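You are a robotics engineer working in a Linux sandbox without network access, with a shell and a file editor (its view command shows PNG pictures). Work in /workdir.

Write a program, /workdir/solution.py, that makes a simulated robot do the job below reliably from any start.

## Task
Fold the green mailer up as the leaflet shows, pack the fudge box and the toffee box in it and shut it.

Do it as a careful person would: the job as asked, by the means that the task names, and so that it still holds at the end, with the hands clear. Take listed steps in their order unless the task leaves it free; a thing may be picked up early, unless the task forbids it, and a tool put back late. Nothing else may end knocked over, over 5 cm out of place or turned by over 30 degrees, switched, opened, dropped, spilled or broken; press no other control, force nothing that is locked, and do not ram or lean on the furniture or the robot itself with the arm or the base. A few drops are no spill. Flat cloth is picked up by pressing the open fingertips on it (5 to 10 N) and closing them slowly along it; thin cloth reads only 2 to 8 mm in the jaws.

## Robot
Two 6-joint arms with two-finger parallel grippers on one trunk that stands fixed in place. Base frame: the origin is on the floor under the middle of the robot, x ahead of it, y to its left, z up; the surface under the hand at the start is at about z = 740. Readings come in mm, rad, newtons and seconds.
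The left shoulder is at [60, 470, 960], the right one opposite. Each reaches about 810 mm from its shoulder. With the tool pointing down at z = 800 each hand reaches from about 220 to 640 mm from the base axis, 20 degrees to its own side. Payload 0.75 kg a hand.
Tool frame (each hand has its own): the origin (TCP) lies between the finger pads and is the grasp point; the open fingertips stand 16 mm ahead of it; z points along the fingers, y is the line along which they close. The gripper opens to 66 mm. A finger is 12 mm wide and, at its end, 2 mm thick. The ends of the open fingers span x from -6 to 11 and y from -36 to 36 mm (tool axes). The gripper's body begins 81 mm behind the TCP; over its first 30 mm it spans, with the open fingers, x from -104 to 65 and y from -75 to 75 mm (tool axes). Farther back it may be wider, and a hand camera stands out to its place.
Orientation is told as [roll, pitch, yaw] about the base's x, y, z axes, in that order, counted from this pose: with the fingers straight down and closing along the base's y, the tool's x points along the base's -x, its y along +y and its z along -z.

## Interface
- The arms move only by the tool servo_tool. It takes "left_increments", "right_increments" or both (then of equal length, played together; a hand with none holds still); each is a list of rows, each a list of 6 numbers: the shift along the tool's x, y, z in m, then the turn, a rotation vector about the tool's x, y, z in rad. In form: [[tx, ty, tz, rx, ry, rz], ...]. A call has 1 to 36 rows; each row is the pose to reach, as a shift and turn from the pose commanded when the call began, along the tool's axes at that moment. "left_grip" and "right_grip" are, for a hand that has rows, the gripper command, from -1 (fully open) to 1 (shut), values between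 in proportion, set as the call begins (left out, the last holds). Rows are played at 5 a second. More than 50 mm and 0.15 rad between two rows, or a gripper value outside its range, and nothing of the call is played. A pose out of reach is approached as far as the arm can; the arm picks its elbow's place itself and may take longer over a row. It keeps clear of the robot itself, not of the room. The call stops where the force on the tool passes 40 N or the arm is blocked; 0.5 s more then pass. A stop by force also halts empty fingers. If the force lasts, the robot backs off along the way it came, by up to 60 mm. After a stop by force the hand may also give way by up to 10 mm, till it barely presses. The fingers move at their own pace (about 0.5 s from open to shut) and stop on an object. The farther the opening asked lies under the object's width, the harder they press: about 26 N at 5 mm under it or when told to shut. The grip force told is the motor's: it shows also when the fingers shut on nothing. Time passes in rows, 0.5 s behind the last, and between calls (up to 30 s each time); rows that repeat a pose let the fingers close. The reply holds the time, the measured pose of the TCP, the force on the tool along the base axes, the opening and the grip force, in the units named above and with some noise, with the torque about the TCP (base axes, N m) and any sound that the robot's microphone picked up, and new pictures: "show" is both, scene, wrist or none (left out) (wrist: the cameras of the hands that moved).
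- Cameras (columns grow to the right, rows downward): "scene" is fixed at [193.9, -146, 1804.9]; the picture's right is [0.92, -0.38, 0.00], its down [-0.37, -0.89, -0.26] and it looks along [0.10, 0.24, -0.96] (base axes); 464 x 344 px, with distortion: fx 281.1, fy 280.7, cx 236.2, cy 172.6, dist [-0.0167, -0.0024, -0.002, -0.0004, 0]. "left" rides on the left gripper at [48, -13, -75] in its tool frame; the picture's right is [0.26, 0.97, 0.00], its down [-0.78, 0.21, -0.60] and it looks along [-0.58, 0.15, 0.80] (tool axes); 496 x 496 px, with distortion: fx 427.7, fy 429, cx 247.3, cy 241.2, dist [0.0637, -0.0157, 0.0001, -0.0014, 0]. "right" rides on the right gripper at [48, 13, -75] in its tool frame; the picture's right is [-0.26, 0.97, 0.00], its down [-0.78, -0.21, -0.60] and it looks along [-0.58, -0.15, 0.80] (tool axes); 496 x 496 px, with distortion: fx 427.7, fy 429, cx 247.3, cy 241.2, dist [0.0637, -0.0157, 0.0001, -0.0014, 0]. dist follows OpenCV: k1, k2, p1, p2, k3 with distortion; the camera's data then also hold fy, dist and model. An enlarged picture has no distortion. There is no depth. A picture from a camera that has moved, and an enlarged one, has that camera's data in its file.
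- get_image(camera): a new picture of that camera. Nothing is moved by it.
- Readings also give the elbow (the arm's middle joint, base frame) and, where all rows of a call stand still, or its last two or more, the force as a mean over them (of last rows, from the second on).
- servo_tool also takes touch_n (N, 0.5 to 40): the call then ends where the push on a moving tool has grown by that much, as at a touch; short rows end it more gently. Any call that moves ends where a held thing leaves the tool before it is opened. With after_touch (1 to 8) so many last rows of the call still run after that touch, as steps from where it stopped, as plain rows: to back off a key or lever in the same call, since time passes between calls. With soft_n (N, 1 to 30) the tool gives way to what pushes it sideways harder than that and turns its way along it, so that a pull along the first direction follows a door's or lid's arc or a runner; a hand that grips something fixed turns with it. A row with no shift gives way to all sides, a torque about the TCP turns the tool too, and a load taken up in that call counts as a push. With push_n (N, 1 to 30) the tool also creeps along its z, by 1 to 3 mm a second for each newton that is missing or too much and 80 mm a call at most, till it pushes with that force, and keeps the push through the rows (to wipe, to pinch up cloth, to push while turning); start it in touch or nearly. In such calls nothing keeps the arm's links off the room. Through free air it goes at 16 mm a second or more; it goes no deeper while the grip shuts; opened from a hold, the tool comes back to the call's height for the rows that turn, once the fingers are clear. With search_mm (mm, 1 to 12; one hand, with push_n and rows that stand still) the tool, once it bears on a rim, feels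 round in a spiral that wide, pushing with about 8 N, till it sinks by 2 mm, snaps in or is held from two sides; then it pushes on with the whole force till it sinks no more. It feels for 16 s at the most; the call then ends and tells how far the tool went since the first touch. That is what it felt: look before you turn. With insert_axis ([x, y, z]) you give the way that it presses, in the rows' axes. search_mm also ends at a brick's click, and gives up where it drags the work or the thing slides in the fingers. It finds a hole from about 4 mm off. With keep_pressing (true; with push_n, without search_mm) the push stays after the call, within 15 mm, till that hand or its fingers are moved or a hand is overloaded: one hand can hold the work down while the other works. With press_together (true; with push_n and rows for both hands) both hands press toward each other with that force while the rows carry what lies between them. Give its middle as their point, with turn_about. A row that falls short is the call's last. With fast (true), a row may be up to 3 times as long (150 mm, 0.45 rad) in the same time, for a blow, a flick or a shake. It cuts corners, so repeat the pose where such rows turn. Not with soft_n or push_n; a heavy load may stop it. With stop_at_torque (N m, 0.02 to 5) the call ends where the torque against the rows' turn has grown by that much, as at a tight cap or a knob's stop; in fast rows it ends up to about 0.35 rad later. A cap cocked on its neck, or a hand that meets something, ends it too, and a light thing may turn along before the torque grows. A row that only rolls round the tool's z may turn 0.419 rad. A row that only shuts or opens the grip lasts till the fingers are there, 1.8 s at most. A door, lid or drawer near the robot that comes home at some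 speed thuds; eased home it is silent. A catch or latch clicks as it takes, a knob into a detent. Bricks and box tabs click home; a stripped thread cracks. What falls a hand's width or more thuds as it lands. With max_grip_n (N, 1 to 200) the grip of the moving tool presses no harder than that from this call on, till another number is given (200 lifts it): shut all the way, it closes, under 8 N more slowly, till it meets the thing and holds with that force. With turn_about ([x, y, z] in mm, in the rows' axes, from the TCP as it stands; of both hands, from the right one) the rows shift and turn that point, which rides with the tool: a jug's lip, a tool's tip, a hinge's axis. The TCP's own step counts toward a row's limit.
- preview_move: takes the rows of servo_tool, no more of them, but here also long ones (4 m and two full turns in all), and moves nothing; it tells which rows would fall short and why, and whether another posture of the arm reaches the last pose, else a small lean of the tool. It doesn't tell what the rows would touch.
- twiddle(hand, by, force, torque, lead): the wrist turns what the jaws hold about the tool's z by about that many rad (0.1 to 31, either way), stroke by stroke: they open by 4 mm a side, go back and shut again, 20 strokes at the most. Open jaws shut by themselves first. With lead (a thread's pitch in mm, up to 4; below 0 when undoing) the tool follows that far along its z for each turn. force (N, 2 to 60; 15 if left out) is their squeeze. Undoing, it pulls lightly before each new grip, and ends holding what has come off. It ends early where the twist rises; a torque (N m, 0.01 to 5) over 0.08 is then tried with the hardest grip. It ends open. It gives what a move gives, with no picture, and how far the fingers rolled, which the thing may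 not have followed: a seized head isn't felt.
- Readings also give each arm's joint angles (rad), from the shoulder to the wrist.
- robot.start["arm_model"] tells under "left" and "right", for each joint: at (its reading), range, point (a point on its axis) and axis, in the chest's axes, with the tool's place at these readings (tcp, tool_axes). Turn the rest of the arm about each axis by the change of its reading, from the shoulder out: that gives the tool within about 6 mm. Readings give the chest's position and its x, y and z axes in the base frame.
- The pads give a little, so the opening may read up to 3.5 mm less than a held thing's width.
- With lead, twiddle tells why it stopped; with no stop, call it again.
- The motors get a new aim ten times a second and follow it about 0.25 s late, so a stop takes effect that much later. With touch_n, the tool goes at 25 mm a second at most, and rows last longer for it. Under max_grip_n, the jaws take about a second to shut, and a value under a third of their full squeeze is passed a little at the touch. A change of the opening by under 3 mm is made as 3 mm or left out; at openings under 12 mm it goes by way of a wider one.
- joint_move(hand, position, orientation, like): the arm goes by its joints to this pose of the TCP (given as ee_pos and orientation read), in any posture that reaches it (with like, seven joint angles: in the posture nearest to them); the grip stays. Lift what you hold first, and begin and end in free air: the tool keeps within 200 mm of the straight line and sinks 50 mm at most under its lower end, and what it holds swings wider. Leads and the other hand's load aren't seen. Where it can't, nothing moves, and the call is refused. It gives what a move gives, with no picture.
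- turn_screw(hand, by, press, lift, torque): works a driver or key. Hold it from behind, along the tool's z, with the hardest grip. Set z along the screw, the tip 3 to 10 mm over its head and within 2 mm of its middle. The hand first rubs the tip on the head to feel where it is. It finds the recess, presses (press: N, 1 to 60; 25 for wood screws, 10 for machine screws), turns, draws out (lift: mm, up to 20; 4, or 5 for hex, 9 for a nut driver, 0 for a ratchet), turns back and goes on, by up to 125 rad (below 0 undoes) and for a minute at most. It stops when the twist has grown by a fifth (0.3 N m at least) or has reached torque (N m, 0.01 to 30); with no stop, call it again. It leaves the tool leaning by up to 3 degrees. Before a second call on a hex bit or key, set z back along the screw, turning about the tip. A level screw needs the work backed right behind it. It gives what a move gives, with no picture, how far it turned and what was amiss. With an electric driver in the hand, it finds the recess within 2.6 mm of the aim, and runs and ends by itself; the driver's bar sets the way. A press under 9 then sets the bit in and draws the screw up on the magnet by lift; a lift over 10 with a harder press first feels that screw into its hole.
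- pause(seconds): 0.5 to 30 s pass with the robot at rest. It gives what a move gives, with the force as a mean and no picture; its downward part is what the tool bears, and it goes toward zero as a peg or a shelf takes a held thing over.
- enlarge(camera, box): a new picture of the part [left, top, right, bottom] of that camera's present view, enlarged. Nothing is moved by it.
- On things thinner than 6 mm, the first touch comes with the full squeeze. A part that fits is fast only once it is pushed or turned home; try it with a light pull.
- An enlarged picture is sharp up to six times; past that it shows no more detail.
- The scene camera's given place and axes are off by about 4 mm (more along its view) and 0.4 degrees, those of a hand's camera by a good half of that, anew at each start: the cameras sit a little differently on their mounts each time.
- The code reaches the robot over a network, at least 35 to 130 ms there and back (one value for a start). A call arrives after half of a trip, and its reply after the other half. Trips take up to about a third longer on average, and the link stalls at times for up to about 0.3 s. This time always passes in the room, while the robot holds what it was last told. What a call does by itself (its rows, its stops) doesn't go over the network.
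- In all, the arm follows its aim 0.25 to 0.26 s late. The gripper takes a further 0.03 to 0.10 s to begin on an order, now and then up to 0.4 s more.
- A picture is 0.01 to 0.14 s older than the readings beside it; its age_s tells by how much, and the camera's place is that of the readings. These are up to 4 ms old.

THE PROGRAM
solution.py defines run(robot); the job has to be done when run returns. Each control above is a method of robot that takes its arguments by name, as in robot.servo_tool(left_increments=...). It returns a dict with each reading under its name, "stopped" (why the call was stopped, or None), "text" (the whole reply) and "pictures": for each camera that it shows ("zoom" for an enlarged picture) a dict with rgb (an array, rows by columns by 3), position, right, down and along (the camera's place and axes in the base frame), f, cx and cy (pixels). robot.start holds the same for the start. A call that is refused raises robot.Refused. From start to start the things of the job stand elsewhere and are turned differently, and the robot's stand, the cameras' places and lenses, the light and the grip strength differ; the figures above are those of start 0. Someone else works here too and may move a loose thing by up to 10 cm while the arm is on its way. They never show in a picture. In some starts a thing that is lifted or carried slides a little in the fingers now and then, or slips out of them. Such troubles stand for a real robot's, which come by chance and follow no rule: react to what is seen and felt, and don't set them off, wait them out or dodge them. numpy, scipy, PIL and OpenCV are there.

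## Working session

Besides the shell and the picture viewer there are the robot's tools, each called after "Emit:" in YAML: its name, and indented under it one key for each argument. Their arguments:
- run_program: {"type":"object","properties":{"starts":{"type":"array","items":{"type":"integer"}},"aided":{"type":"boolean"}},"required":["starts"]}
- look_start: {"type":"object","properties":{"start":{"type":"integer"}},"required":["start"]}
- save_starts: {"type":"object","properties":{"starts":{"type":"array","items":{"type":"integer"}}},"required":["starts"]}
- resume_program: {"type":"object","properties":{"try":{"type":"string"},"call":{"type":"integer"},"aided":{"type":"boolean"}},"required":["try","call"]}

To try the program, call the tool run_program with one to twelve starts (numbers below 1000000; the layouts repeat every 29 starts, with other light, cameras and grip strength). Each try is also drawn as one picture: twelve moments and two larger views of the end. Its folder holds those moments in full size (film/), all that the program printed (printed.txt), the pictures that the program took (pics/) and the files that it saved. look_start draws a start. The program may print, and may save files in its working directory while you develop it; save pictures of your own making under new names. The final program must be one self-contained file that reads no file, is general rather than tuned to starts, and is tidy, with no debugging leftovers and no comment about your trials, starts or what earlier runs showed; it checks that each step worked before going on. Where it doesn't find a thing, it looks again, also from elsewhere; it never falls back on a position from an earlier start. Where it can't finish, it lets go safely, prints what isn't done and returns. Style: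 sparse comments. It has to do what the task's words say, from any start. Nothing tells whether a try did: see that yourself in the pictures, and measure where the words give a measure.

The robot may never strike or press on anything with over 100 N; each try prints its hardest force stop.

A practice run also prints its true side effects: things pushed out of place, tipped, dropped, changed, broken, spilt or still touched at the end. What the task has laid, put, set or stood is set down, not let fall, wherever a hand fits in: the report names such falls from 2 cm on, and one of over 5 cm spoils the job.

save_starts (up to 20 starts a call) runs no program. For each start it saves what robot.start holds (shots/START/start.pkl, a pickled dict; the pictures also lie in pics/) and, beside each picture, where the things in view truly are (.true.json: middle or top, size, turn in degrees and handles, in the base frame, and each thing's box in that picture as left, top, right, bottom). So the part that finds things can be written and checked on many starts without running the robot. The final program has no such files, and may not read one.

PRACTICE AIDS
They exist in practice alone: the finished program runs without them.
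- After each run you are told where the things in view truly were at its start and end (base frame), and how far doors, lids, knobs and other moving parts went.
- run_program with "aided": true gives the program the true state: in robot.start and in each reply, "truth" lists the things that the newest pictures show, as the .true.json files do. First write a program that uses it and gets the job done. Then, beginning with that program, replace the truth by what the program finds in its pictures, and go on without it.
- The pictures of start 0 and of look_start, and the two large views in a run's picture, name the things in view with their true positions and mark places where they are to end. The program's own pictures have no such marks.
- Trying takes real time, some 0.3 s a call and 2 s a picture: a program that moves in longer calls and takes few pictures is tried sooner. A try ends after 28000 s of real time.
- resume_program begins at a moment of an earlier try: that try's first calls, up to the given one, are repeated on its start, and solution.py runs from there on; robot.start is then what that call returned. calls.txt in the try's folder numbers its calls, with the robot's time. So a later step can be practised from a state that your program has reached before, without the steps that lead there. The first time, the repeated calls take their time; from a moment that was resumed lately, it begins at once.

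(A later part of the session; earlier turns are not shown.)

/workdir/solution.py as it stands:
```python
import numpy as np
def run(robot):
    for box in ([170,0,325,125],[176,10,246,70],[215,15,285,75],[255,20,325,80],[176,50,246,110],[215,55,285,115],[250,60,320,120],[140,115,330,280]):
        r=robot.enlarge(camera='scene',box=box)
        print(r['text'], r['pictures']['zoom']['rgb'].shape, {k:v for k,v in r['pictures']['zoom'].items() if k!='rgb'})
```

View /workdir/pics/leaf.png

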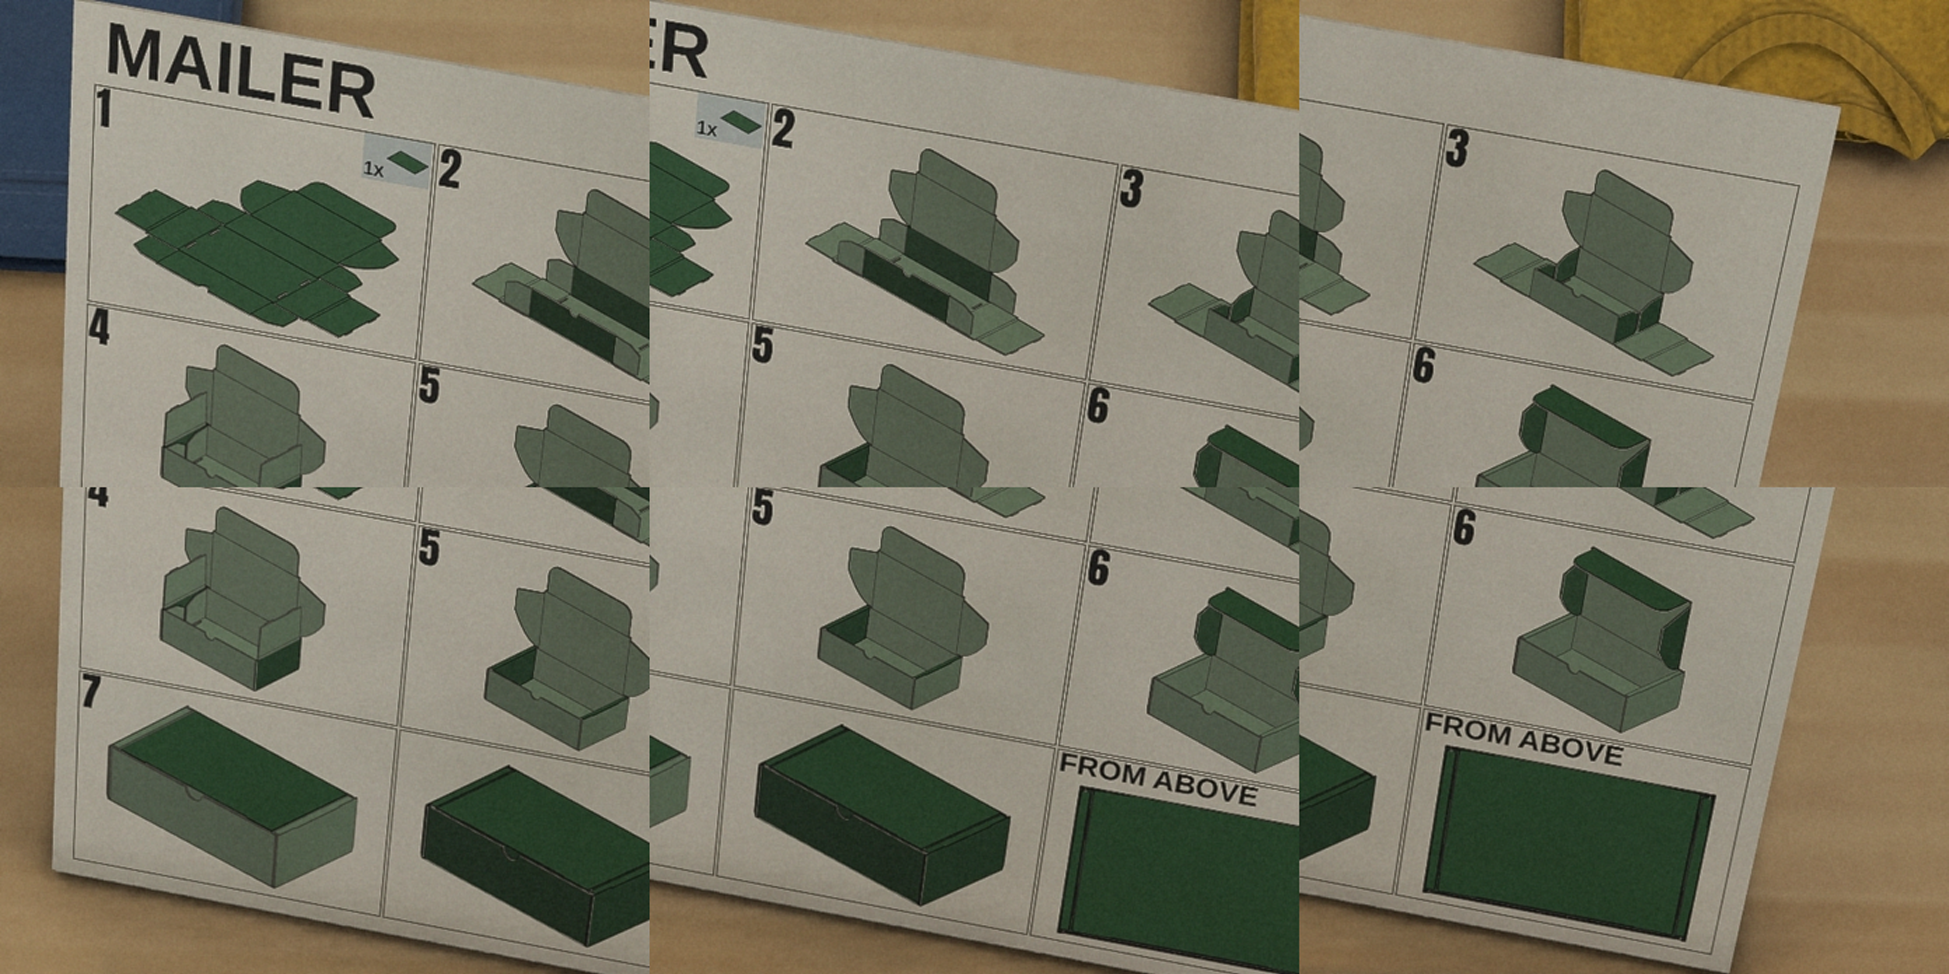

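View /workdir/runs/003_start8/film.png

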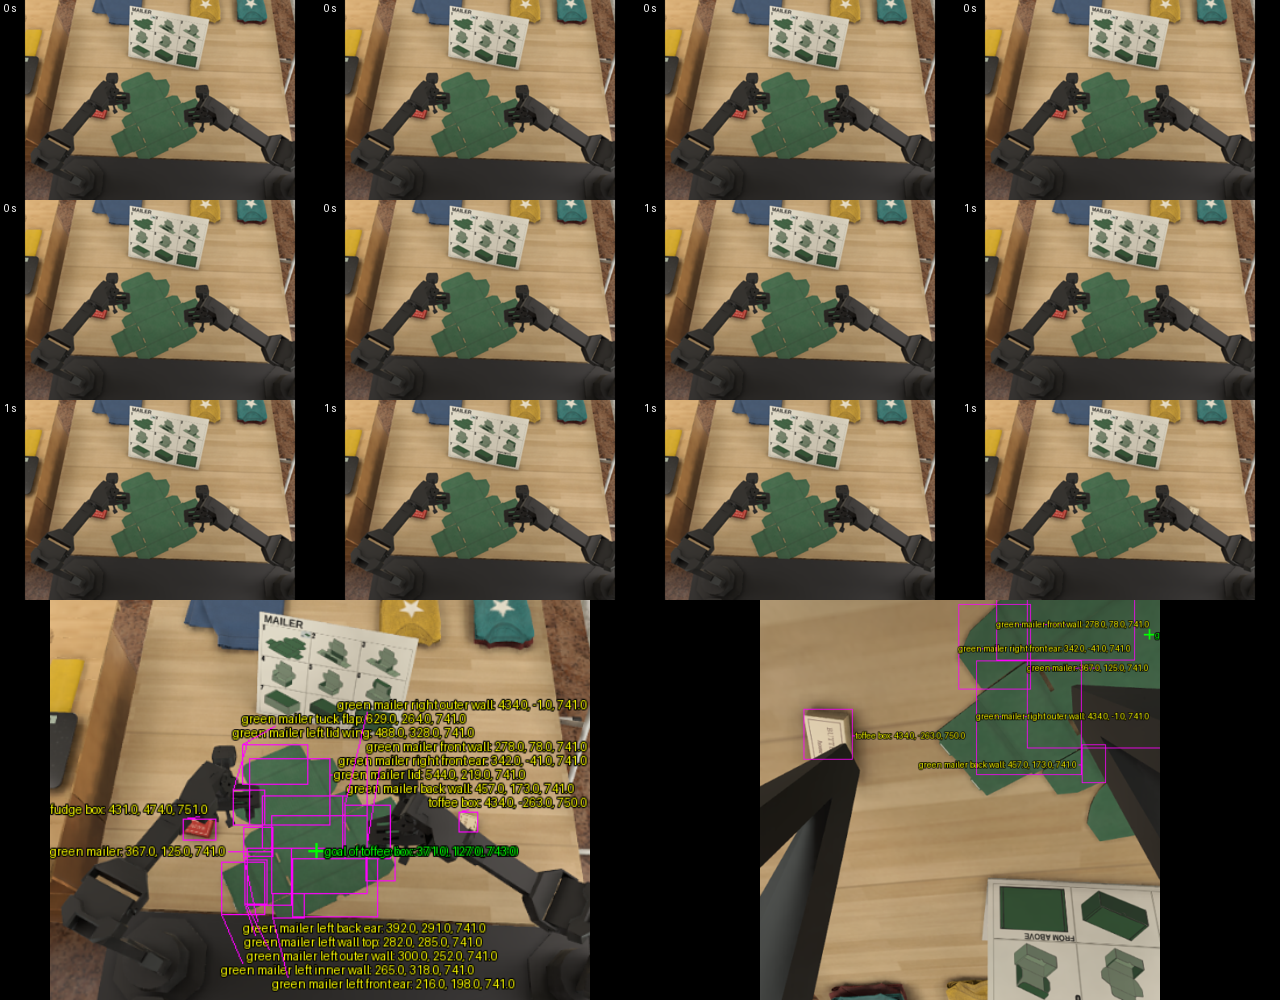

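```bash
cd /workdir; python3 - <<'E'
import json, numpy as np, collections, glob
acc=collections.defaultdict(lambda: collections.defaultdict(list))
for i in range(29):
    T={}
    for f in glob.glob(f'shots/{i}/pics/*.true.json'):
        for x in json.load(open(f))['things']: T[x['name']]=x
    m=T['green mailer']; c=np.array(m['centre']); a=np.radians(m['yaw']+90)
    R=np.array([[np.cos(a),-np.sin(a),0],[np.sin(a),np.cos(a),0],[0,0,1]])
    for n,x in T.items():
        if n.startswith('green mailer '):
            for k in ('centre','pivot','top'):
                if k in x: acc[n][k].append(R.T@(np.array(x[k])-c))
            if 'handles' in x: acc[n]['h'].append(R.T@(np.array(x['handles'][0])-c))
            if 'axis' in x: acc[n]['ax'].append(R.T@(np.array(x['axis'])))
            if 'now' in x: acc[n]['now'].append([x['now']])
    print(i,[n for n in T if not n.startswith('green')])
for n in sorted(acc):
    print(n,{k:(np.round(np.mean(v,0),1).tolist(),round(float(np.std(v,0).max()),1)) for k,v in acc[n].items()})
E
python3 - <<'E'
import cv2
im=cv2.imread('/workdir/runs/003_start8/pics/008_zoom.png')
cv2.imwrite('/workdir/pics/z.png',cv2.resize(im,None,fx=3,fy=3,interpolation=cv2.INTER_CUBIC))
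E
```

```text
0 ['fudge box', 'toffee box']
1 ['fudge box', 'toffee box']
2 ['fudge box', 'toffee box', 'mailer leaflet']
3 ['fudge box', 'toffee box']
4 ['fudge box', 'toffee box']
5 ['fudge box', 'toffee box']
6 ['fudge box', 'toffee box']
7 ['fudge box', 'toffee box']
8 ['fudge box', 'toffee box']
9 ['fudge box', 'toffee box']
10 ['fudge box', 'toffee box']
11 ['fudge box', 'toffee box']
12 ['fudge box']
13 ['fudge box', 'toffee box']
14 ['fudge box', 'toffee box']
15 ['fudge box', 'toffee box']
16 ['fudge box', 'toffee box']
17 ['fudge box', 'toffee box']
18 ['fudge box', 'toffee box']
19 ['fudge box', 'toffee box']
20 ['fudge box', 'toffee box']
21 ['fudge box', 'toffee box']
22 ['fudge box', 'toffee box']
23 ['fudge box', 'toffee box']
24 ['fudge box', 'toffee box']
25 ['fudge box', 'toffee box']
26 ['fudge box', 'toffee box']
27 ['fudge box', 'toffee box']
28 ['fudge box', 'toffee box']
green mailer back wall {'centre': ([101.1, -0.1, 0.0], 0.7), 'pivot': ([66.5, -0.1, 0.0], 0.5), 'ax': ([-0.0, -1.0, 0.0], 0.0), 'now': ([0.0], 0.0)}
green mailer front wall {'centre': ([-100.9, 0.1, 0.0], 0.7), 'pivot': ([-66.5, 0.1, 0.0], 0.5), 'ax': ([0.0, 1.0, 0.0], 0.0), 'now': ([0.0], 0.0)}
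green mailer inside {'top': ([4.0, 0.1, 2.0], 0.5)}
green mailer left back ear {'centre': ([99.9, 134.8, 0.0], 0.8), 'pivot': ([101.9, 104.8, 0.0], 0.8), 'h': ([96.0, 159.3, 0.0], 1.0), 'ax': ([1.0, -0.0, 0.0], 0.0), 'now': ([0.0], 0.0)}
green mailer left front ear {'centre': ([-99.5, 135.3, 0.0], 0.8), 'pivot': ([-101.5, 105.1, 0.0], 0.7), 'h': ([-95.5, 159.6, 0.0], 0.8), 'ax': ([1.0, -0.0, 0.0], 0.0), 'now': ([0.0], 0.0)}
green mailer left inner wall {'centre': ([0.2, 218.2, 0.0], 1.0), 'pivot': ([0.3, 184.2, 0.0], 0.9), 'h': ([0.4, 244.4, 0.0], 1.2), 'ax': ([1.0, -0.0, 0.0], 0.0), 'now': ([0.0], 0.0)}
green mailer left lid wing {'centre': ([201.7, 122.8, 0.0], 1.0), 'pivot': ([198.9, 96.7, 0.0], 1.1), 'h': ([215.5, 148.6, 0.0], 1.1), 'ax': ([1.0, -0.0, 0.0], 0.0), 'now': ([0.0], 0.0)}
green mailer left outer wall {'centre': ([0.2, 143.1, 0.0], 0.8), 'pivot': ([0.1, 108.3, 0.0], 0.8), 'ax': ([1.0, -0.0, 0.0], 0.0), 'now': ([0.0], 0.0)}
green mailer left wall top {'centre': ([0.2, 180.9, 0.0], 0.9), 'pivot': ([0.3, 177.4, 0.0], 0.9), 'ax': ([1.0, -0.0, 0.0], 0.0), 'now': ([0.0], 0.0)}
green mailer lid {'centre': ([200.3, -0.0, 0.0], 1.0), 'pivot': ([135.6, 0.1, 0.0], 0.9), 'ax': ([-0.0, -1.0, 0.0], 0.0), 'now': ([0.0], 0.0)}
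green mailer right back ear {'centre': ([99.5, -135.1, 0.0], 0.9), 'pivot': ([101.5, -104.9, 0.0], 0.8), 'h': ([95.5, -159.6, 0.0], 0.9), 'ax': ([-1.0, 0.0, 0.0], 0.0), 'now': ([0.0], 0.0)}
green mailer right front ear {'centre': ([-100.0, -134.9, 0.0], 0.8), 'pivot': ([-102.0, -104.8, 0.0], 0.7), 'h': ([-95.9, -159.2, 0.0], 1.0), 'ax': ([-1.0, 0.0, 0.0], 0.0), 'now': ([0.0], 0.0)}
green mailer right inner wall {'centre': ([-0.4, -218.1, 0.0], 1.2), 'pivot': ([-0.3, -183.9, 0.0], 1.0), 'h': ([-0.4, -244.3, 0.0], 1.5), 'ax': ([-1.0, 0.0, 0.0], 0.0), 'now': ([0.0], 0.0)}
green mailer right lid wing {'centre': ([201.4, -122.9, 0.0], 1.1), 'pivot': ([198.7, -96.9, 0.0], 1.1), 'h': ([215.1, -149.0, 0.0], 1.0), 'ax': ([-1.0, -0.0, 0.0], 0.0), 'now': ([0.0], 0.0)}
green mailer right outer wall {'centre': ([-0.3, -143.0, 0.0], 0.8), 'pivot': ([-0.3, -108.3, 0.0], 0.7), 'ax': ([-1.0, 0.0, 0.0], 0.0), 'now': ([0.0], 0.0)}
green mailer right wall top {'centre': ([-0.2, -180.8, 0.0], 1.1), 'pivot': ([-0.4, -177.4, 0.0], 1.0), 'ax': ([-1.0, 0.0, 0.0], 0.0), 'now': ([0.0], 0.0)}
green mailer tuck flap {'centre': ([296.3, 0.5, 0.0], 1.2), 'pivot': ([265.1, 0.5, 0.0], 1.4), 'h': ([319.4, 0.8, 0.0], 1.3), 'ax': ([0.0, -1.0, 0.0], 0.0), 'now': ([0.0], 0.0)}
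```

View /workdir/pics/z.png

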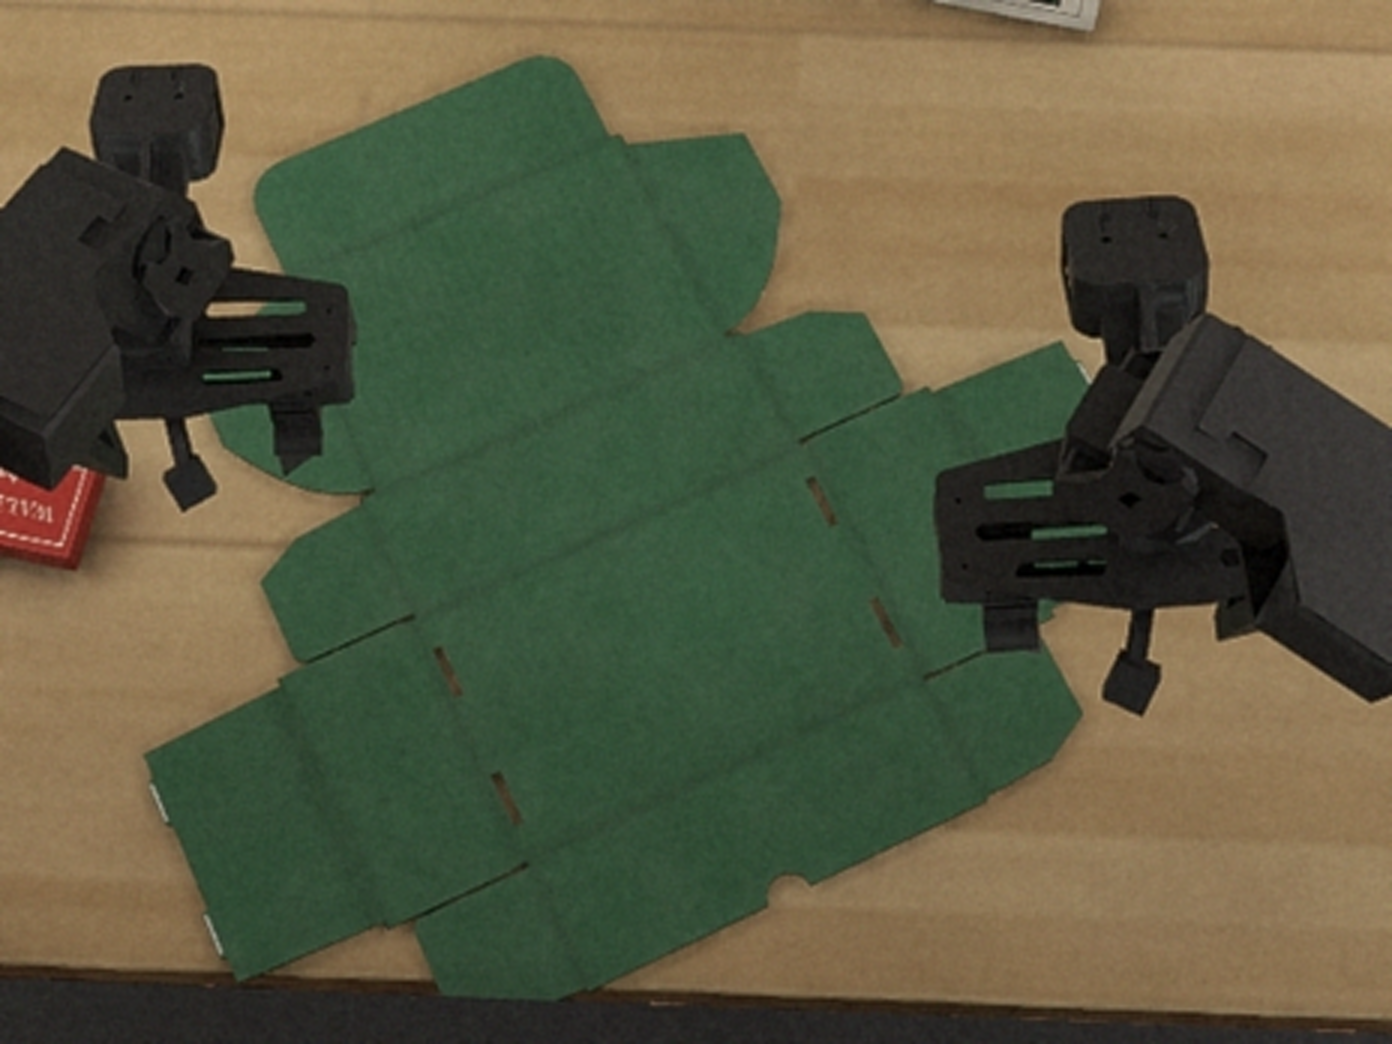

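```bash
cd /workdir; mkdir -p dev; cat > dev/cam.py <<'E'
import numpy as np, cv2, json, pickle
def proj(p, P):
    P=np.asarray(P,float); d=P-np.asarray(p['position'])
    z=d@np.asarray(p['along']); x=d@np.asarray(p['right'])/z; y=d@np.asarray(p['down'])/z
    if 'dist' in p:
        k1,k2,p1,p2,k3=p['dist']; r2=x*x+y*y; s=1+k1*r2+k2*r2*r2+k3*r2**3
        x,y=x*s+2*p1*x*y+p2*(r2+2*x*x), y*s+p1*(r2+2*y*y)+2*p2*x*y
    return np.stack([p['f']*x+p['cx'],p.get('fy',p['f'])*y+p['cy']],-1)
def ortho(p,z,xr=(0,900),yr=(-700,700),s=2.0):
    X,Y=np.meshgrid(np.arange(xr[1],xr[0],-s),np.arange(yr[1],yr[0],-s),indexing='ij')
    uv=proj(p,np.stack([X,Y,np.full_like(X,z)],-1)).astype(np.float32)
    return cv2.remap(p['rgb'],uv[...,0],uv[...,1],cv2.INTER_CUBIC)
def load(path):
    p=json.load(open(path.replace('.png','.json'))); p['rgb']=cv2.imread(path)[...,::-1].copy()
    for k in ('position','right','down','along'): p[k]=np.array(p[k])
    return p
def start(i): return pickle.load(open(f'/workdir/shots/{i}/start.pkl','rb'))
E
python3 - <<'E'
import sys; sys.path.insert(0,'dev')
from cam import *
ims=[]
for i in range(29):
    p=start(i)['pictures']['scene']
    print(i,p['position'],p['f'],np.round(p['along'],2))
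    o=ortho(p,740,(0,1000),(-700,700),3.5)
    for x in range(0,1000,100): cv2.line(o,(0,int((1000-x)/3.5)),(8 if x%500 else 20,int((1000-x)/3.5)),(255,255,0),1)
    cv2.line(o,(200,0),(200,300),(255,255,0),1)
    cv2.putText(o,str(i),(10,20),0,0.7,(255,0,255),2)
    ims.append(o)
ims.append(np.zeros_like(o))
for k in range(2):
    m=np.vstack([np.hstack(ims[k*15+r*5:k*15+r*5+5]) for r in range(3)])
    cv2.imwrite(f'pics/o{k}.png',m[...,::-1])
E
```

```text
0 [ 193.9 -146.  1804.9] 281.1 [ 0.1   0.24 -0.96]
1 [ 219.7   53.3 1895.1] 404.9 [ 0.17  0.13 -0.98]
2 [ 292.7  873.9 1465.4] 342.9 [ 0.03 -0.75 -0.66]
3 [ 110.9  -89.8 2169.5] 412.1 [ 0.14  0.1  -0.98]
4 [ 238.3 -139.1 1866.4] 347.2 [ 0.15  0.18 -0.97]
5 [ 147.3   52.5 1789.4] 347.5 [ 0.21  0.03 -0.98]
6 [ 210.2   28.2 1817.1] 355.4 [ 0.13 -0.12 -0.98]
7 [ 260.6  -33.9 1830.3] 273.9 [ 0.04 -0.05 -1.  ]
8 [ -49.3   80.8 2102.3] 461.0 [ 0.38  0.02 -0.92]
9 [ 170.  -289.4 1810.3] 346.0 [ 0.18  0.29 -0.94]
10 [ 199.4 -126.8 1847.2] 245.1 [ 0.08  0.14 -0.99]
11 [  14.6   -2.5 1797.4] 322.9 [ 0.29  0.1  -0.95]
12 [ 227.5    6.6 1853.8] 369.6 [ 0.12 -0.01 -0.99]
13 [  78.9 -183.1 1776.6] 251.6 [ 0.14  0.25 -0.96]
14 [ 206.8   96.3 1822.3] 355.4 [ 0.12  0.01 -0.99]
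15 [ 281.3 -307.  1833.2] 264.8 [ 0.06  0.2  -0.98]
16 [ 117.4 -359.8 2170.6] 461.0 [ 0.17  0.24 -0.96]
17 [1.3090e+02 8.0000e-01 1.8174e+03] 388.0 [ 0.32  0.08 -0.95]
18 [ 107.9 -430.1 2133.8] 461.0 [ 0.24  0.24 -0.94]
19 [ 198.9 -104.6 1840.1] 351.1 [ 0.09  0.13 -0.99]
20 [  71.4   17.9 2222.7] 444.0 [ 0.19  0.06 -0.98]
21 [ 210.3 -361.  1809.1] 326.4 [ 0.14  0.28 -0.95]
22 [ 247.9   59.  1859. ] 243.9 [ 0.12  0.1  -0.99]
23 [  43.8  192.3 1756.1] 345.9 [ 0.31 -0.13 -0.94]
24 [ 255.1 -109.8 1805.1] 279.7 [ 0.03  0.17 -0.99]
25 [  86.5 -329.1 2189.2] 461.0 [ 0.18  0.24 -0.95]
26 [  63.4  123.1 1825.2] 322.6 [ 0.19 -0.08 -0.98]
27 [ -20.4  171.6 1801.5] 343.9 [ 0.35 -0.11 -0.93]
28 [ 140.1 -212.4 1827.3] 229.7 [ 0.09  0.27 -0.96]
```

View /workdir/pics/o0.png

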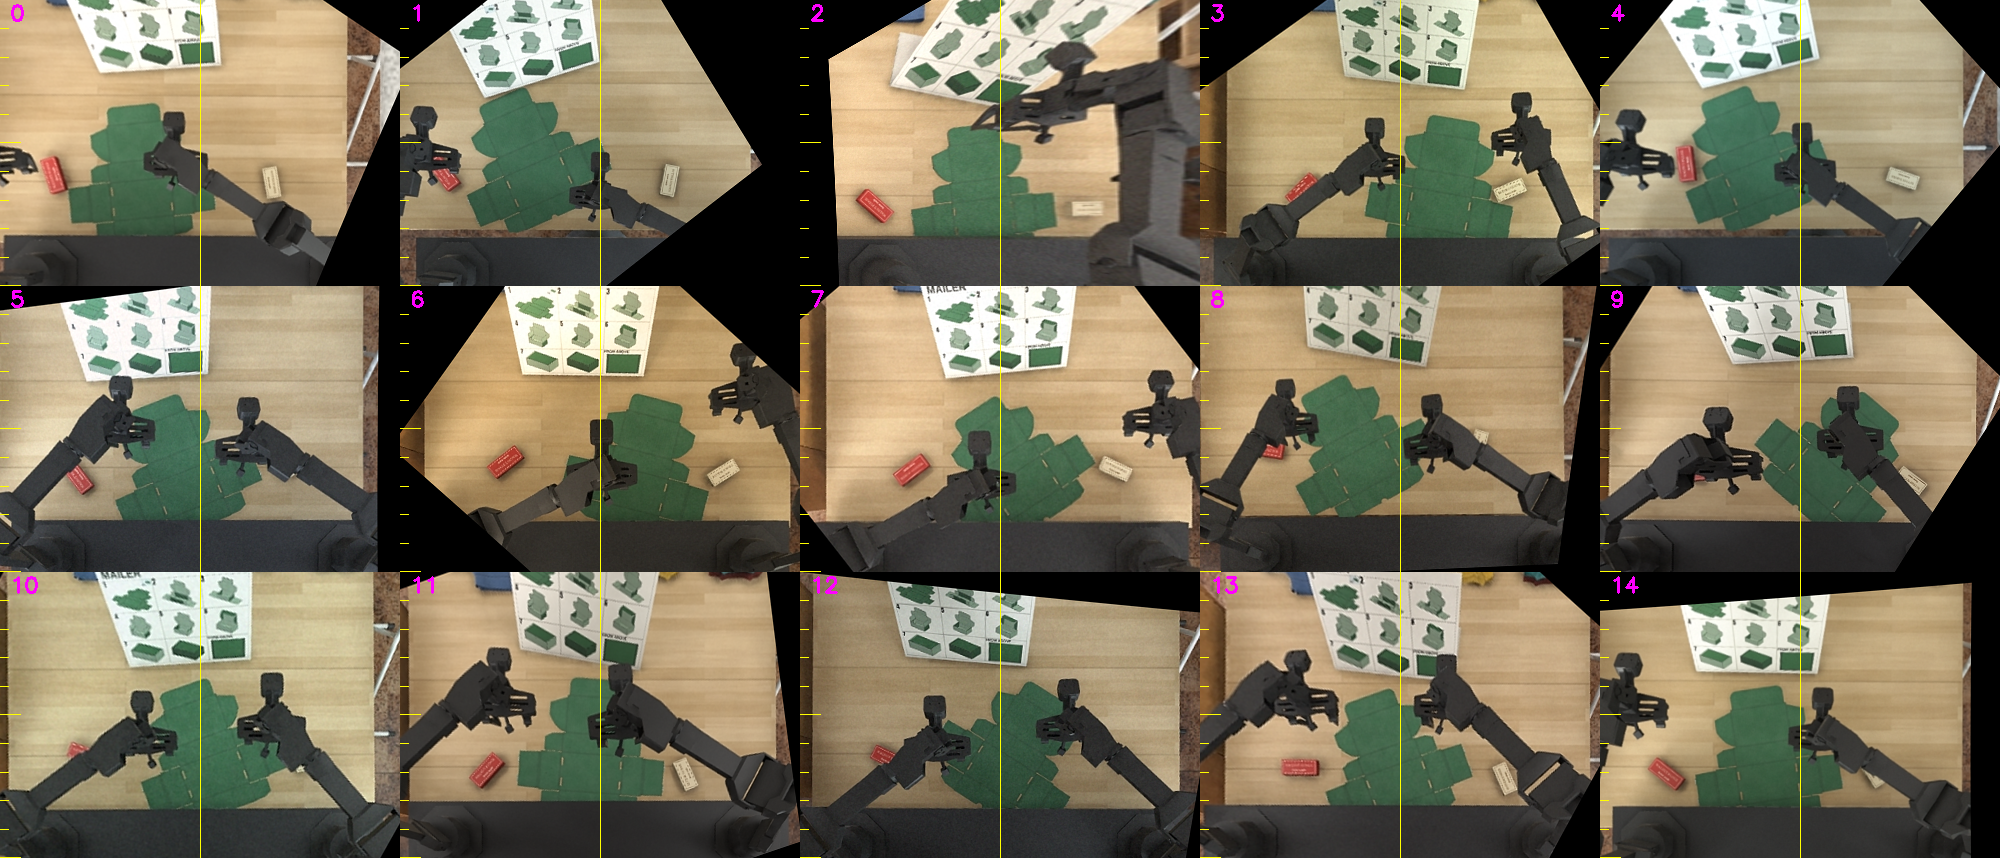

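View /workdir/pics/o1.png

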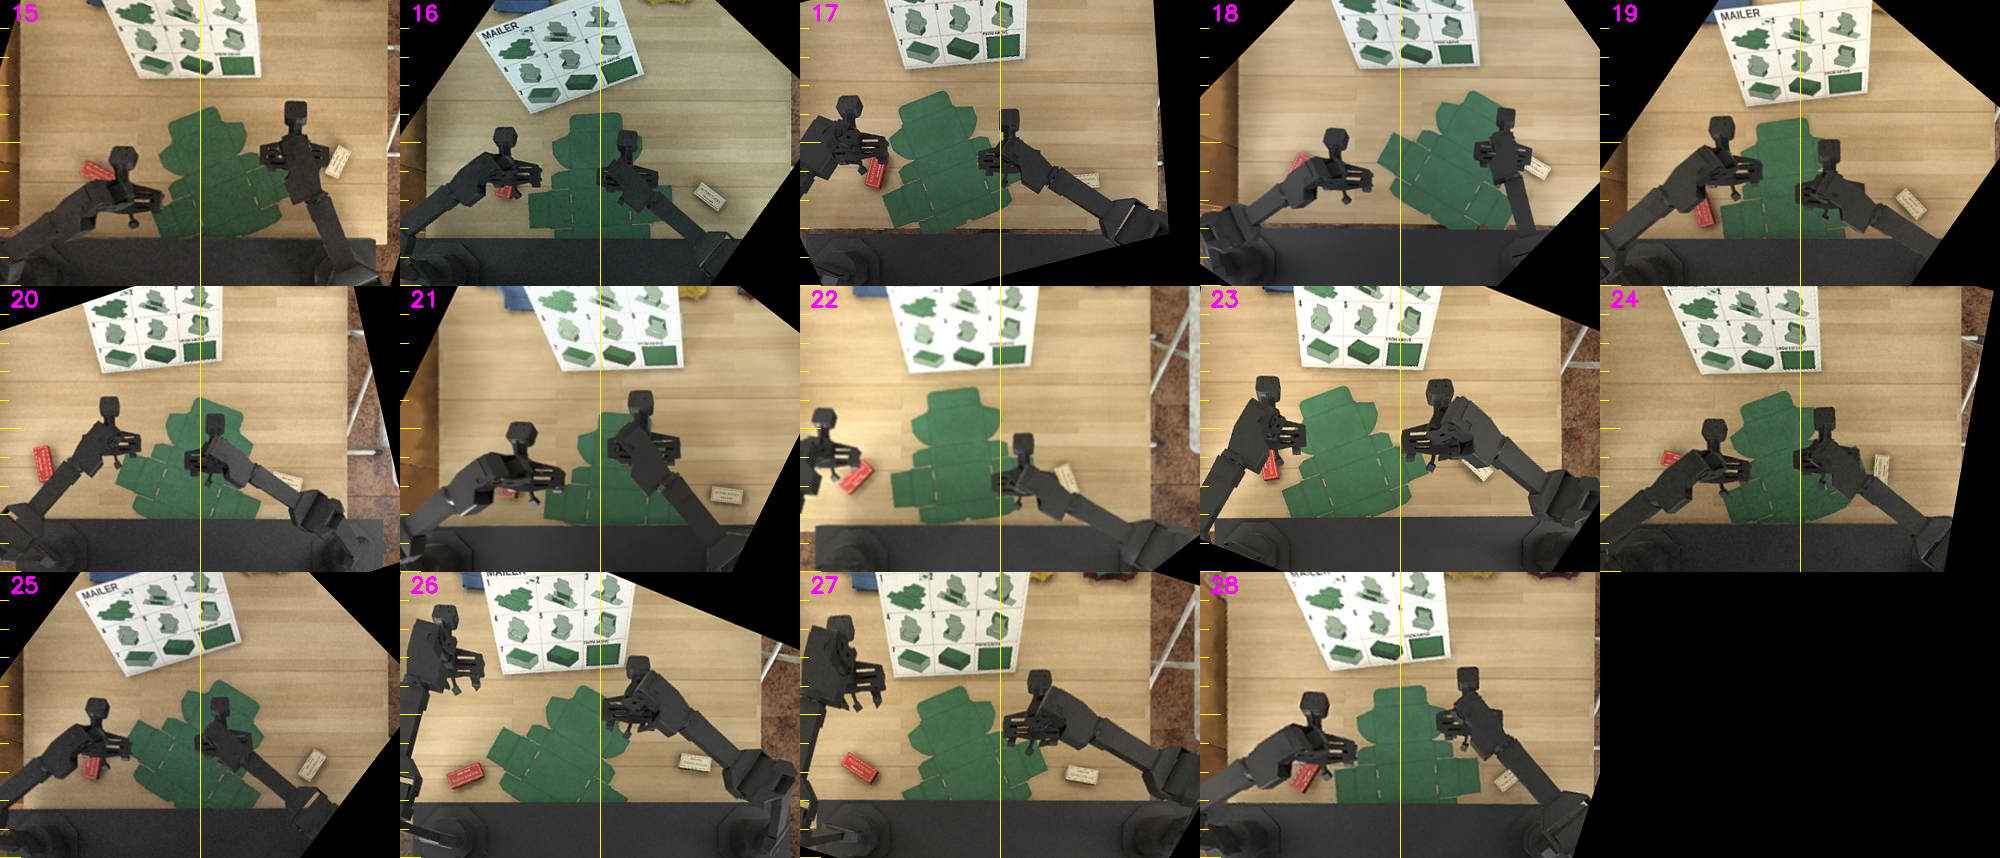

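```bash
cd /workdir
cat > dev/base.py <<'E'
import numpy as np, cv2, pickle, time
from scipy.spatial.transform import Rotation as Rot
R0=np.diag([-1.,1,-1])
def rv(v): return Rot.from_rotvec(np.asarray(v,float)).as_matrix()
def vr(R): return Rot.from_matrix(R).as_rotvec()
def Rx(d): return rv([np.radians(d),0,0])
def Ry(d): return rv([0,np.radians(d),0])
def Rz(d): return rv([0,0,np.radians(d)])
def pose(p,R=R0):
    T=np.eye(4); T[:3,:3]=R; T[:3,3]=p; return T
def blend(A,B,s): return pose(A[:3,3]*(1-s)+B[:3,3]*s, A[:3,:3]@rv(vr(A[:3,:3].T@B[:3,:3])*s))
def f1(a): return np.round(np.asarray(a,float),1).tolist()
class Bot:
    def __init__(s,robot,cmd=None):
        s.r=robot; s.last=robot.start; s.log=[]
        s.cmd=cmd or {h:s.read(h) for h in ('left','right')}
    def read(s,h):
        return pose(s.last[h+'_ee_pos'],Rot.from_euler('xyz',s.last[h+'_orientation']).as_matrix()@R0)
    def go(s,left=None,right=None,step=30,turn=0.12,hold=0,lg=None,rg=None,**kw):
        W={h:(w if isinstance(w,list) else [w]) for h,w in (('left',left),('right',right)) if w is not None}
        g={'left':lg,'right':rg}
        for h in g:
            if g[h] is not None and h not in W: W[h]=[s.cmd[h]]
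        n=max(len(w) for w in W.values())
        rows={h:[] for h in W}; cur={h:s.cmd[h] for h in W}
        for i in range(n):
            nx={h:W[h][min(i,len(W[h])-1)] for h in W}
            k=max(1,int(np.ceil(max(max(np.linalg.norm(nx[h][:3,3]-cur[h][:3,3])/step,np.linalg.norm(vr(cur[h][:3,:3].T@nx[h][:3,:3]))/turn) for h in W)-1e-6)))
            for h in W: rows[h]+=[blend(cur[h],nx[h],(j+1)/k) for j in range(k)]
            cur=nx
        for h in W: rows[h]+=[cur[h]]*hold
        N=len(rows[h]); show=kw.pop('show',None)
        for a in range(0,N,36):
            args=dict(kw)
            if show and a+36>=N: args['show']=show
            for h in W:
                I=np.linalg.inv(s.cmd[h])
                args[h+'_increments']=[np.r_[(I@T)[:3,3]/1000,vr((I@T)[:3,:3])].tolist() for T in rows[h][a:a+36]]
                if g[h] is not None: args[h+'_grip']=g[h]
            s.last=s.r.servo_tool(**args)
            for h in W: s.cmd[h]=s.read(h) if s.last['stopped'] else rows[h][min(a+36,N)-1]
            s.log.append((s.last,{h:s.cmd[h].copy() for h in s.cmd}))
            if s.last['stopped']: print('STOP',s.last['stopped']); break
        return s.last
    def say(s,h,tag=''):
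        M=s.read(h); C=s.cmd[h]
        print(tag,h[0],'t',s.last['t'],'p',f1(M[:3,3]),'lag',f1(M[:3,3]-C[:3,3]),f1(np.degrees(vr(M[:3,:3]@C[:3,:3].T))),'F',s.last[h+'_force'],'gap',s.last[h+'_finger_gap'])
    def save(s,name='log.pkl'): pickle.dump(s.log,open(name,'wb'))
E
cat > dev/e1.py <<'E'
def run(robot):
    b=Bot(robot)
    for h in b.cmd: b.cmd[h][:3,:3]=R0
    r=b.go(pose([380,450,980]),pose([380,-450,980]),step=45,show='scene')
    print(r['text']); print(r.keys())
    for box in ([150,95,235,160],[225,95,310,160],[150,150,235,215],[225,150,310,215],[130,185,215,250],[190,185,275,250],[240,185,325,250],[120,90,340,255]):
        r=robot.enlarge(camera='scene',box=box)
    print(r.keys())
    for h,sg in (('left',1),('right',-1)):
        home=pose([380,450*sg,980])
        for p,R in (([330,50*sg,930],Ry(25)@R0),([330,50*sg,900],Ry(25)@Rx(-20*sg)@R0),([330,100*sg,860],Rx(-40*sg)@Rz(90*sg)@R0),([330,100*sg,860],Rz(90*sg)@R0),([330,100*sg,860],R0),([360,60*sg,800],R0),([360,60*sg,800],Rz(-45*sg)@R0),([360,60*sg,800],Rz(-90*sg)@R0),([360,60*sg,800],Rx(-35*sg)@R0),([330,50*sg,930],Ry(25)@R0)):
            b.go(**{h:pose(p,R)},step=45,turn=.14,hold=2,show='wrist'); b.say(h)
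        b.go(**{h:home},step=45,turn=.14); b.say(h)
    b.save()
E
cat dev/base.py dev/e1.py > solution.py; python3 - <<'E'
import sys; sys.path.insert(0,'/workdir/dev')
from cam import *
p=start(11)['pictures']['scene']
print(proj(p,[[150,290,740],[150,-240,740],[630,200,740],[630,-200,740]]))
E
```

```text
[[167.13979444 206.6133011 ]
 [321.05866535 261.48452384]
 [240.33844252  95.67856494]
 [344.75986018 128.26123365]]
```

```bash
cd /workdir; python3 - <<'E'
s=open('dev/e1.py').read()
s=s.replace("([150,95,235,160],[225,95,310,160],[150,150,235,215],[225,150,310,215],[130,185,215,250],[190,185,275,250],[240,185,325,250],[120,90,340,255])","([235,95,320,160],[215,135,300,200],[260,140,345,205],[170,160,255,225],[205,185,290,250],[255,190,340,255],[150,95,370,260])")
open('dev/e1.py','w').write(s)
E
cat dev/base.py dev/e1.py > solution.py
```

```text
(no output)
```

Emit:
run_program:
  starts: [11]
  aided: true

```text
start 11: the program ran to its end; ended at 58 s after 30 calls; force stops 0; side effects: none; picture: runs/004_start11/film.png
truly, at the start (base frame, mm): green mailer middle [289.0, 27.0, 741.0], turned -94.0 degrees; fudge box middle [297.0, 384.0, 751.0], turned -43.0 degrees; green mailer inside top [293.0, 27.0, 743.0], turned -94.0 degrees; toffee box middle [280.0, -298.0, 750.0], turned 24.0 degrees; green mailer left inner wall middle [305.0, 245.0, 741.0], turned to 0.0 degrees (shut 90.0, open 0.0); green mailer left wall top middle [302.0, 207.0, 741.0], turned to 0.0 degrees (shut 90.0, open 0.0); green mailer left outer wall middle [299.0, 170.0, 741.0], turned to 0.0 degrees (shut 90.0, open 0.0); green mailer left back ear middle [398.0, 154.0, 741.0], turned to 0.0 degrees (shut 90.0, open 0.0); green mailer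 left front ear middle [199.0, 169.0, 741.0], turned to -0.0 degrees (shut 90.0, open 0.0); green mailer left lid wing middle [499.0, 135.0, 741.0], turned to 0.0 degrees (shut 90.0, open 0.0); green mailer right outer wall middle [278.0, -116.0, 741.0], turned to 0.0 degrees (shut 90.0, open 0.0); green mailer back wall middle [390.0, 20.0, 741.0], turned to -0.0 degrees (shut 90.0, open 0.0); green mailer right wall top middle [275.0, -153.0, 741.0], turned to 0.0 degrees (shut 90.0, open 0.0); green mailer right back ear middle [378.0, -115.0, 741.0], turned to 0.0 degrees (shut 90.0, open 0.0); green mailer right front ear middle [179.0, -100.0, 741.0], turned to -0.0 degrees (shut 90.0, open 0.0); green mailer front wall middle [188.0, 35.0, 741.0], turned to 0.0 degrees (shut 90.0, open 0.0)
truly, at the end (base frame, mm): green mailer middle [289.0, 27.0, 741.0], turned -94.0 degrees; fudge box middle [297.0, 384.0, 751.0], turned -43.0 degrees; green mailer inside top [293.0, 27.0, 743.0], turned -94.0 degrees; toffee box middle [280.0, -298.0, 750.0], turned 24.0 degrees; green mailer left inner wall middle [305.0, 245.0, 741.0], turned to 0.0 degrees (shut 90.0, open 0.0); green mailer left wall top middle [302.0, 207.0, 741.0], turned to 0.0 degrees (shut 90.0, open 0.0); green mailer right inner wall middle [273.0, -190.0, 741.0], turned to 0.0 degrees (shut 90.0, open 0.0); green mailer left outer wall middle [299.0, 170.0, 741.0], turned to 0.0 degrees (shut 90.0, open 0.0); kitchen scale middle [470.0, 805.0, 889.0], turned 90.0 degrees; green mailer left back ear middle [398.0, 154.0, 741.0], turned to 0.0 degrees (shut 90.0, open 0.0); green mailer right wall top middle [275.0, -153.0, 741.0], turned to 0.0 degrees (shut 90.0, open 0.0); green mailer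 left front ear middle [199.0, 169.0, 741.0], turned to -0.0 degrees (shut 90.0, open 0.0); green mailer right back ear middle [378.0, -115.0, 741.0], turned to 0.0 degrees (shut 90.0, open 0.0); green mailer left lid wing middle [499.0, 135.0, 741.0], turned to 0.0 degrees (shut 90.0, open 0.0); green mailer right outer wall middle [278.0, -116.0, 741.0], turned to 0.0 degrees (shut 90.0, open 0.0); green mailer right lid wing middle [481.0, -111.0, 741.0], turned to 0.0 degrees (shut 90.0, open 0.0)
truly, parts that move: green mailer left inner wall turns from 90 (shut) to 0 (open) degrees: 0 at the start, 0 to 0 on the way, 0 at the end; green mailer left wall top turns from 90 (shut) to 0 (open) degrees: 0 at the start, 0 to 0 on the way, 0 at the end; green mailer left outer wall turns from 90 (shut) to 0 (open) degrees: 0 at the start, 0 to 0 on the way, 0 at the end; green mailer left back ear turns from 90 (shut) to 0 (open) degrees: 0 at the start, 0 to 0 on the way, 0 at the end; green mailer left front ear turns from 90 (shut) to 0 (open) degrees: -0 at the start, -0 to -0 on the way, -0 at the end; green mailer left lid wing turns from 90 (shut) to 0 (open) degrees: 0 at the start, 0 to 0 on the way, 0 at the end; green mailer right outer wall turns from 90 (shut) to 0 (open) degrees: 0 at the start, 0 to 0 on the way, 0 at the end; green mailer back wall turns from 90 (shut) to 0 (open) degrees: -0 at the start, -0 to -0 on the way, -0 at the end
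elbow', "left joints allow a turn about the tool's z of", "right joints allow a turn about the tool's z of", 'chest position', 'chest axes', 'truth', 'pictures'])
dict_keys(['stopped', 'text', '2.10 times; it has an f, cx and cy of its own', 'truth', 'pictures'])
 l t 6.4 p [326.5, 53.7, 932.3] lag [-3.5, 3.7, 2.3] [0.6, -0.0, -0.3] F [-10.2, 11.5, -2.3] gap 65.9
 l t 8.1 p [328.0, 51.9, 884.8] lag [-2.0, 1.9, -15.2] [2.0, 1.4, -0.4] F [10.3, -10.2, -0.9] gap 65.9
 l t 11.3 p [328.7, 102.2, 850.6] lag [-1.3, 2.2, -9.4] [1.2, 1.4, -0.3] F [7.4, -5.3, -4.0] gap 65.9
 l t 13.3 p [328.8, 102.8, 861.7] lag [-1.2, 2.8, 1.7] [0.6, 0.2, 0.0] F [-5.7, 8.9, -0.5] gap 65.9
 l t 16.7 p [328.7, 102.1, 861.0] lag [-1.3, 2.1, 1.0] [0.7, 0.2, 0.4] F [-5.7, 8.3, 0.6] gap 65.9
 l t 18.1 p [356.1, 64.5, 802.2] lag [-3.9, 4.5, 2.2] [1.1, 0.5, 0.2] F [-6.4, 9.4, 2.6] gap 65.9
 l t 20.4 p [359.1, 62.6, 801.1] lag [-0.9, 2.6, 1.1] [0.7, 0.3, 0.2] F [-5.6, 8.1, 1.7] gap 65.9
 l t 22.6 p [359.7, 61.8, 800.6] lag [-0.3, 1.8, 0.6] [0.5, 0.1, 0.4] F [0.0, -0.8, 1.4] gap 65.9
 l t 26.0 p [355.9, 63.0, 786.1] lag [-4.1, 3.0, -13.9] [1.5, 1.4, -0.5] F [6.7, -7.4, -4.6] gap 65.9
 l t 28.3 p [330.1, 49.7, 930.8] lag [0.1, -0.3, 0.8] [0.5, 0.3, 0.1] F [-10.8, 13.0, -3.1] gap 65.9
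 l t 30.9 p [380.1, 445.2, 977.2] lag [0.1, -4.8, -2.8] [-0.2, 1.8, 0.0] F [8.3, -0.1, 2.1] gap 65.9
 r t 33.9 p [330.8, -50.0, 934.1] lag [0.8, 0.0, 4.1] [-0.1, -0.1, 0.0] F [-10.7, -13.9, -3.1] gap 65.9
 r t 35.5 p [329.0, -52.2, 886.8] lag [-1.0, -2.2, -13.2] [-1.6, 1.6, 0.1] F [10.4, 10.7, -1.6] gap 65.9
 r t 38.8 p [327.9, -101.4, 852.9] lag [-2.1, -1.4, -7.1] [-1.0, 1.3, 0.6] F [7.5, 5.8, -5.0] gap 65.9
 r t 40.8 p [328.4, -102.4, 863.9] lag [-1.6, -2.4, 3.9] [0.1, 0.1, 0.2] F [-6.4, -7.6, 0.1] gap 65.9
 r t 44.2 p [328.9, -100.8, 864.1] lag [-1.1, -0.8, 4.1] [0.2, 0.2, -0.1] F [-3.0, -2.9, 0.8] gap 65.9
 r t 45.6 p [356.7, -64.5, 801.8] lag [-3.3, -4.5, 1.8] [-0.4, 0.5, 0.0] F [-6.8, -9.5, 2.0] gap 65.9
 r t 47.8 p [358.0, -62.2, 802.7] lag [-2.0, -2.2, 2.7] [-0.3, 0.1, -0.4] F [-6.0, -8.4, 1.1] gap 65.9
 r t 50.1 p [358.4, -61.7, 803.8] lag [-1.6, -1.7, 3.8] [-0.3, 0.2, 0.0] F [-4.2, -4.6, 2.1] gap 65.9
 r t 53.5 p [354.9, -62.7, 788.0] lag [-5.1, -2.7, -12.0] [-1.6, 1.4, 0.7] F [8.4, 7.0, -6.1] gap 65.9
 r t 55.7 p [328.6, -51.3, 934.1] lag [-1.4, -1.3, 4.1] [0.1, 0.1, -0.0] F [-10.7, -13.6, -3.5] gap 65.9
 r t 58.4 p [378.5, -446.6, 980.9] lag [-1.5, 3.4, 0.9] [0.6, 1.9, 0.2] F [10.1, 0.4, 2.7] gap 65.9
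```

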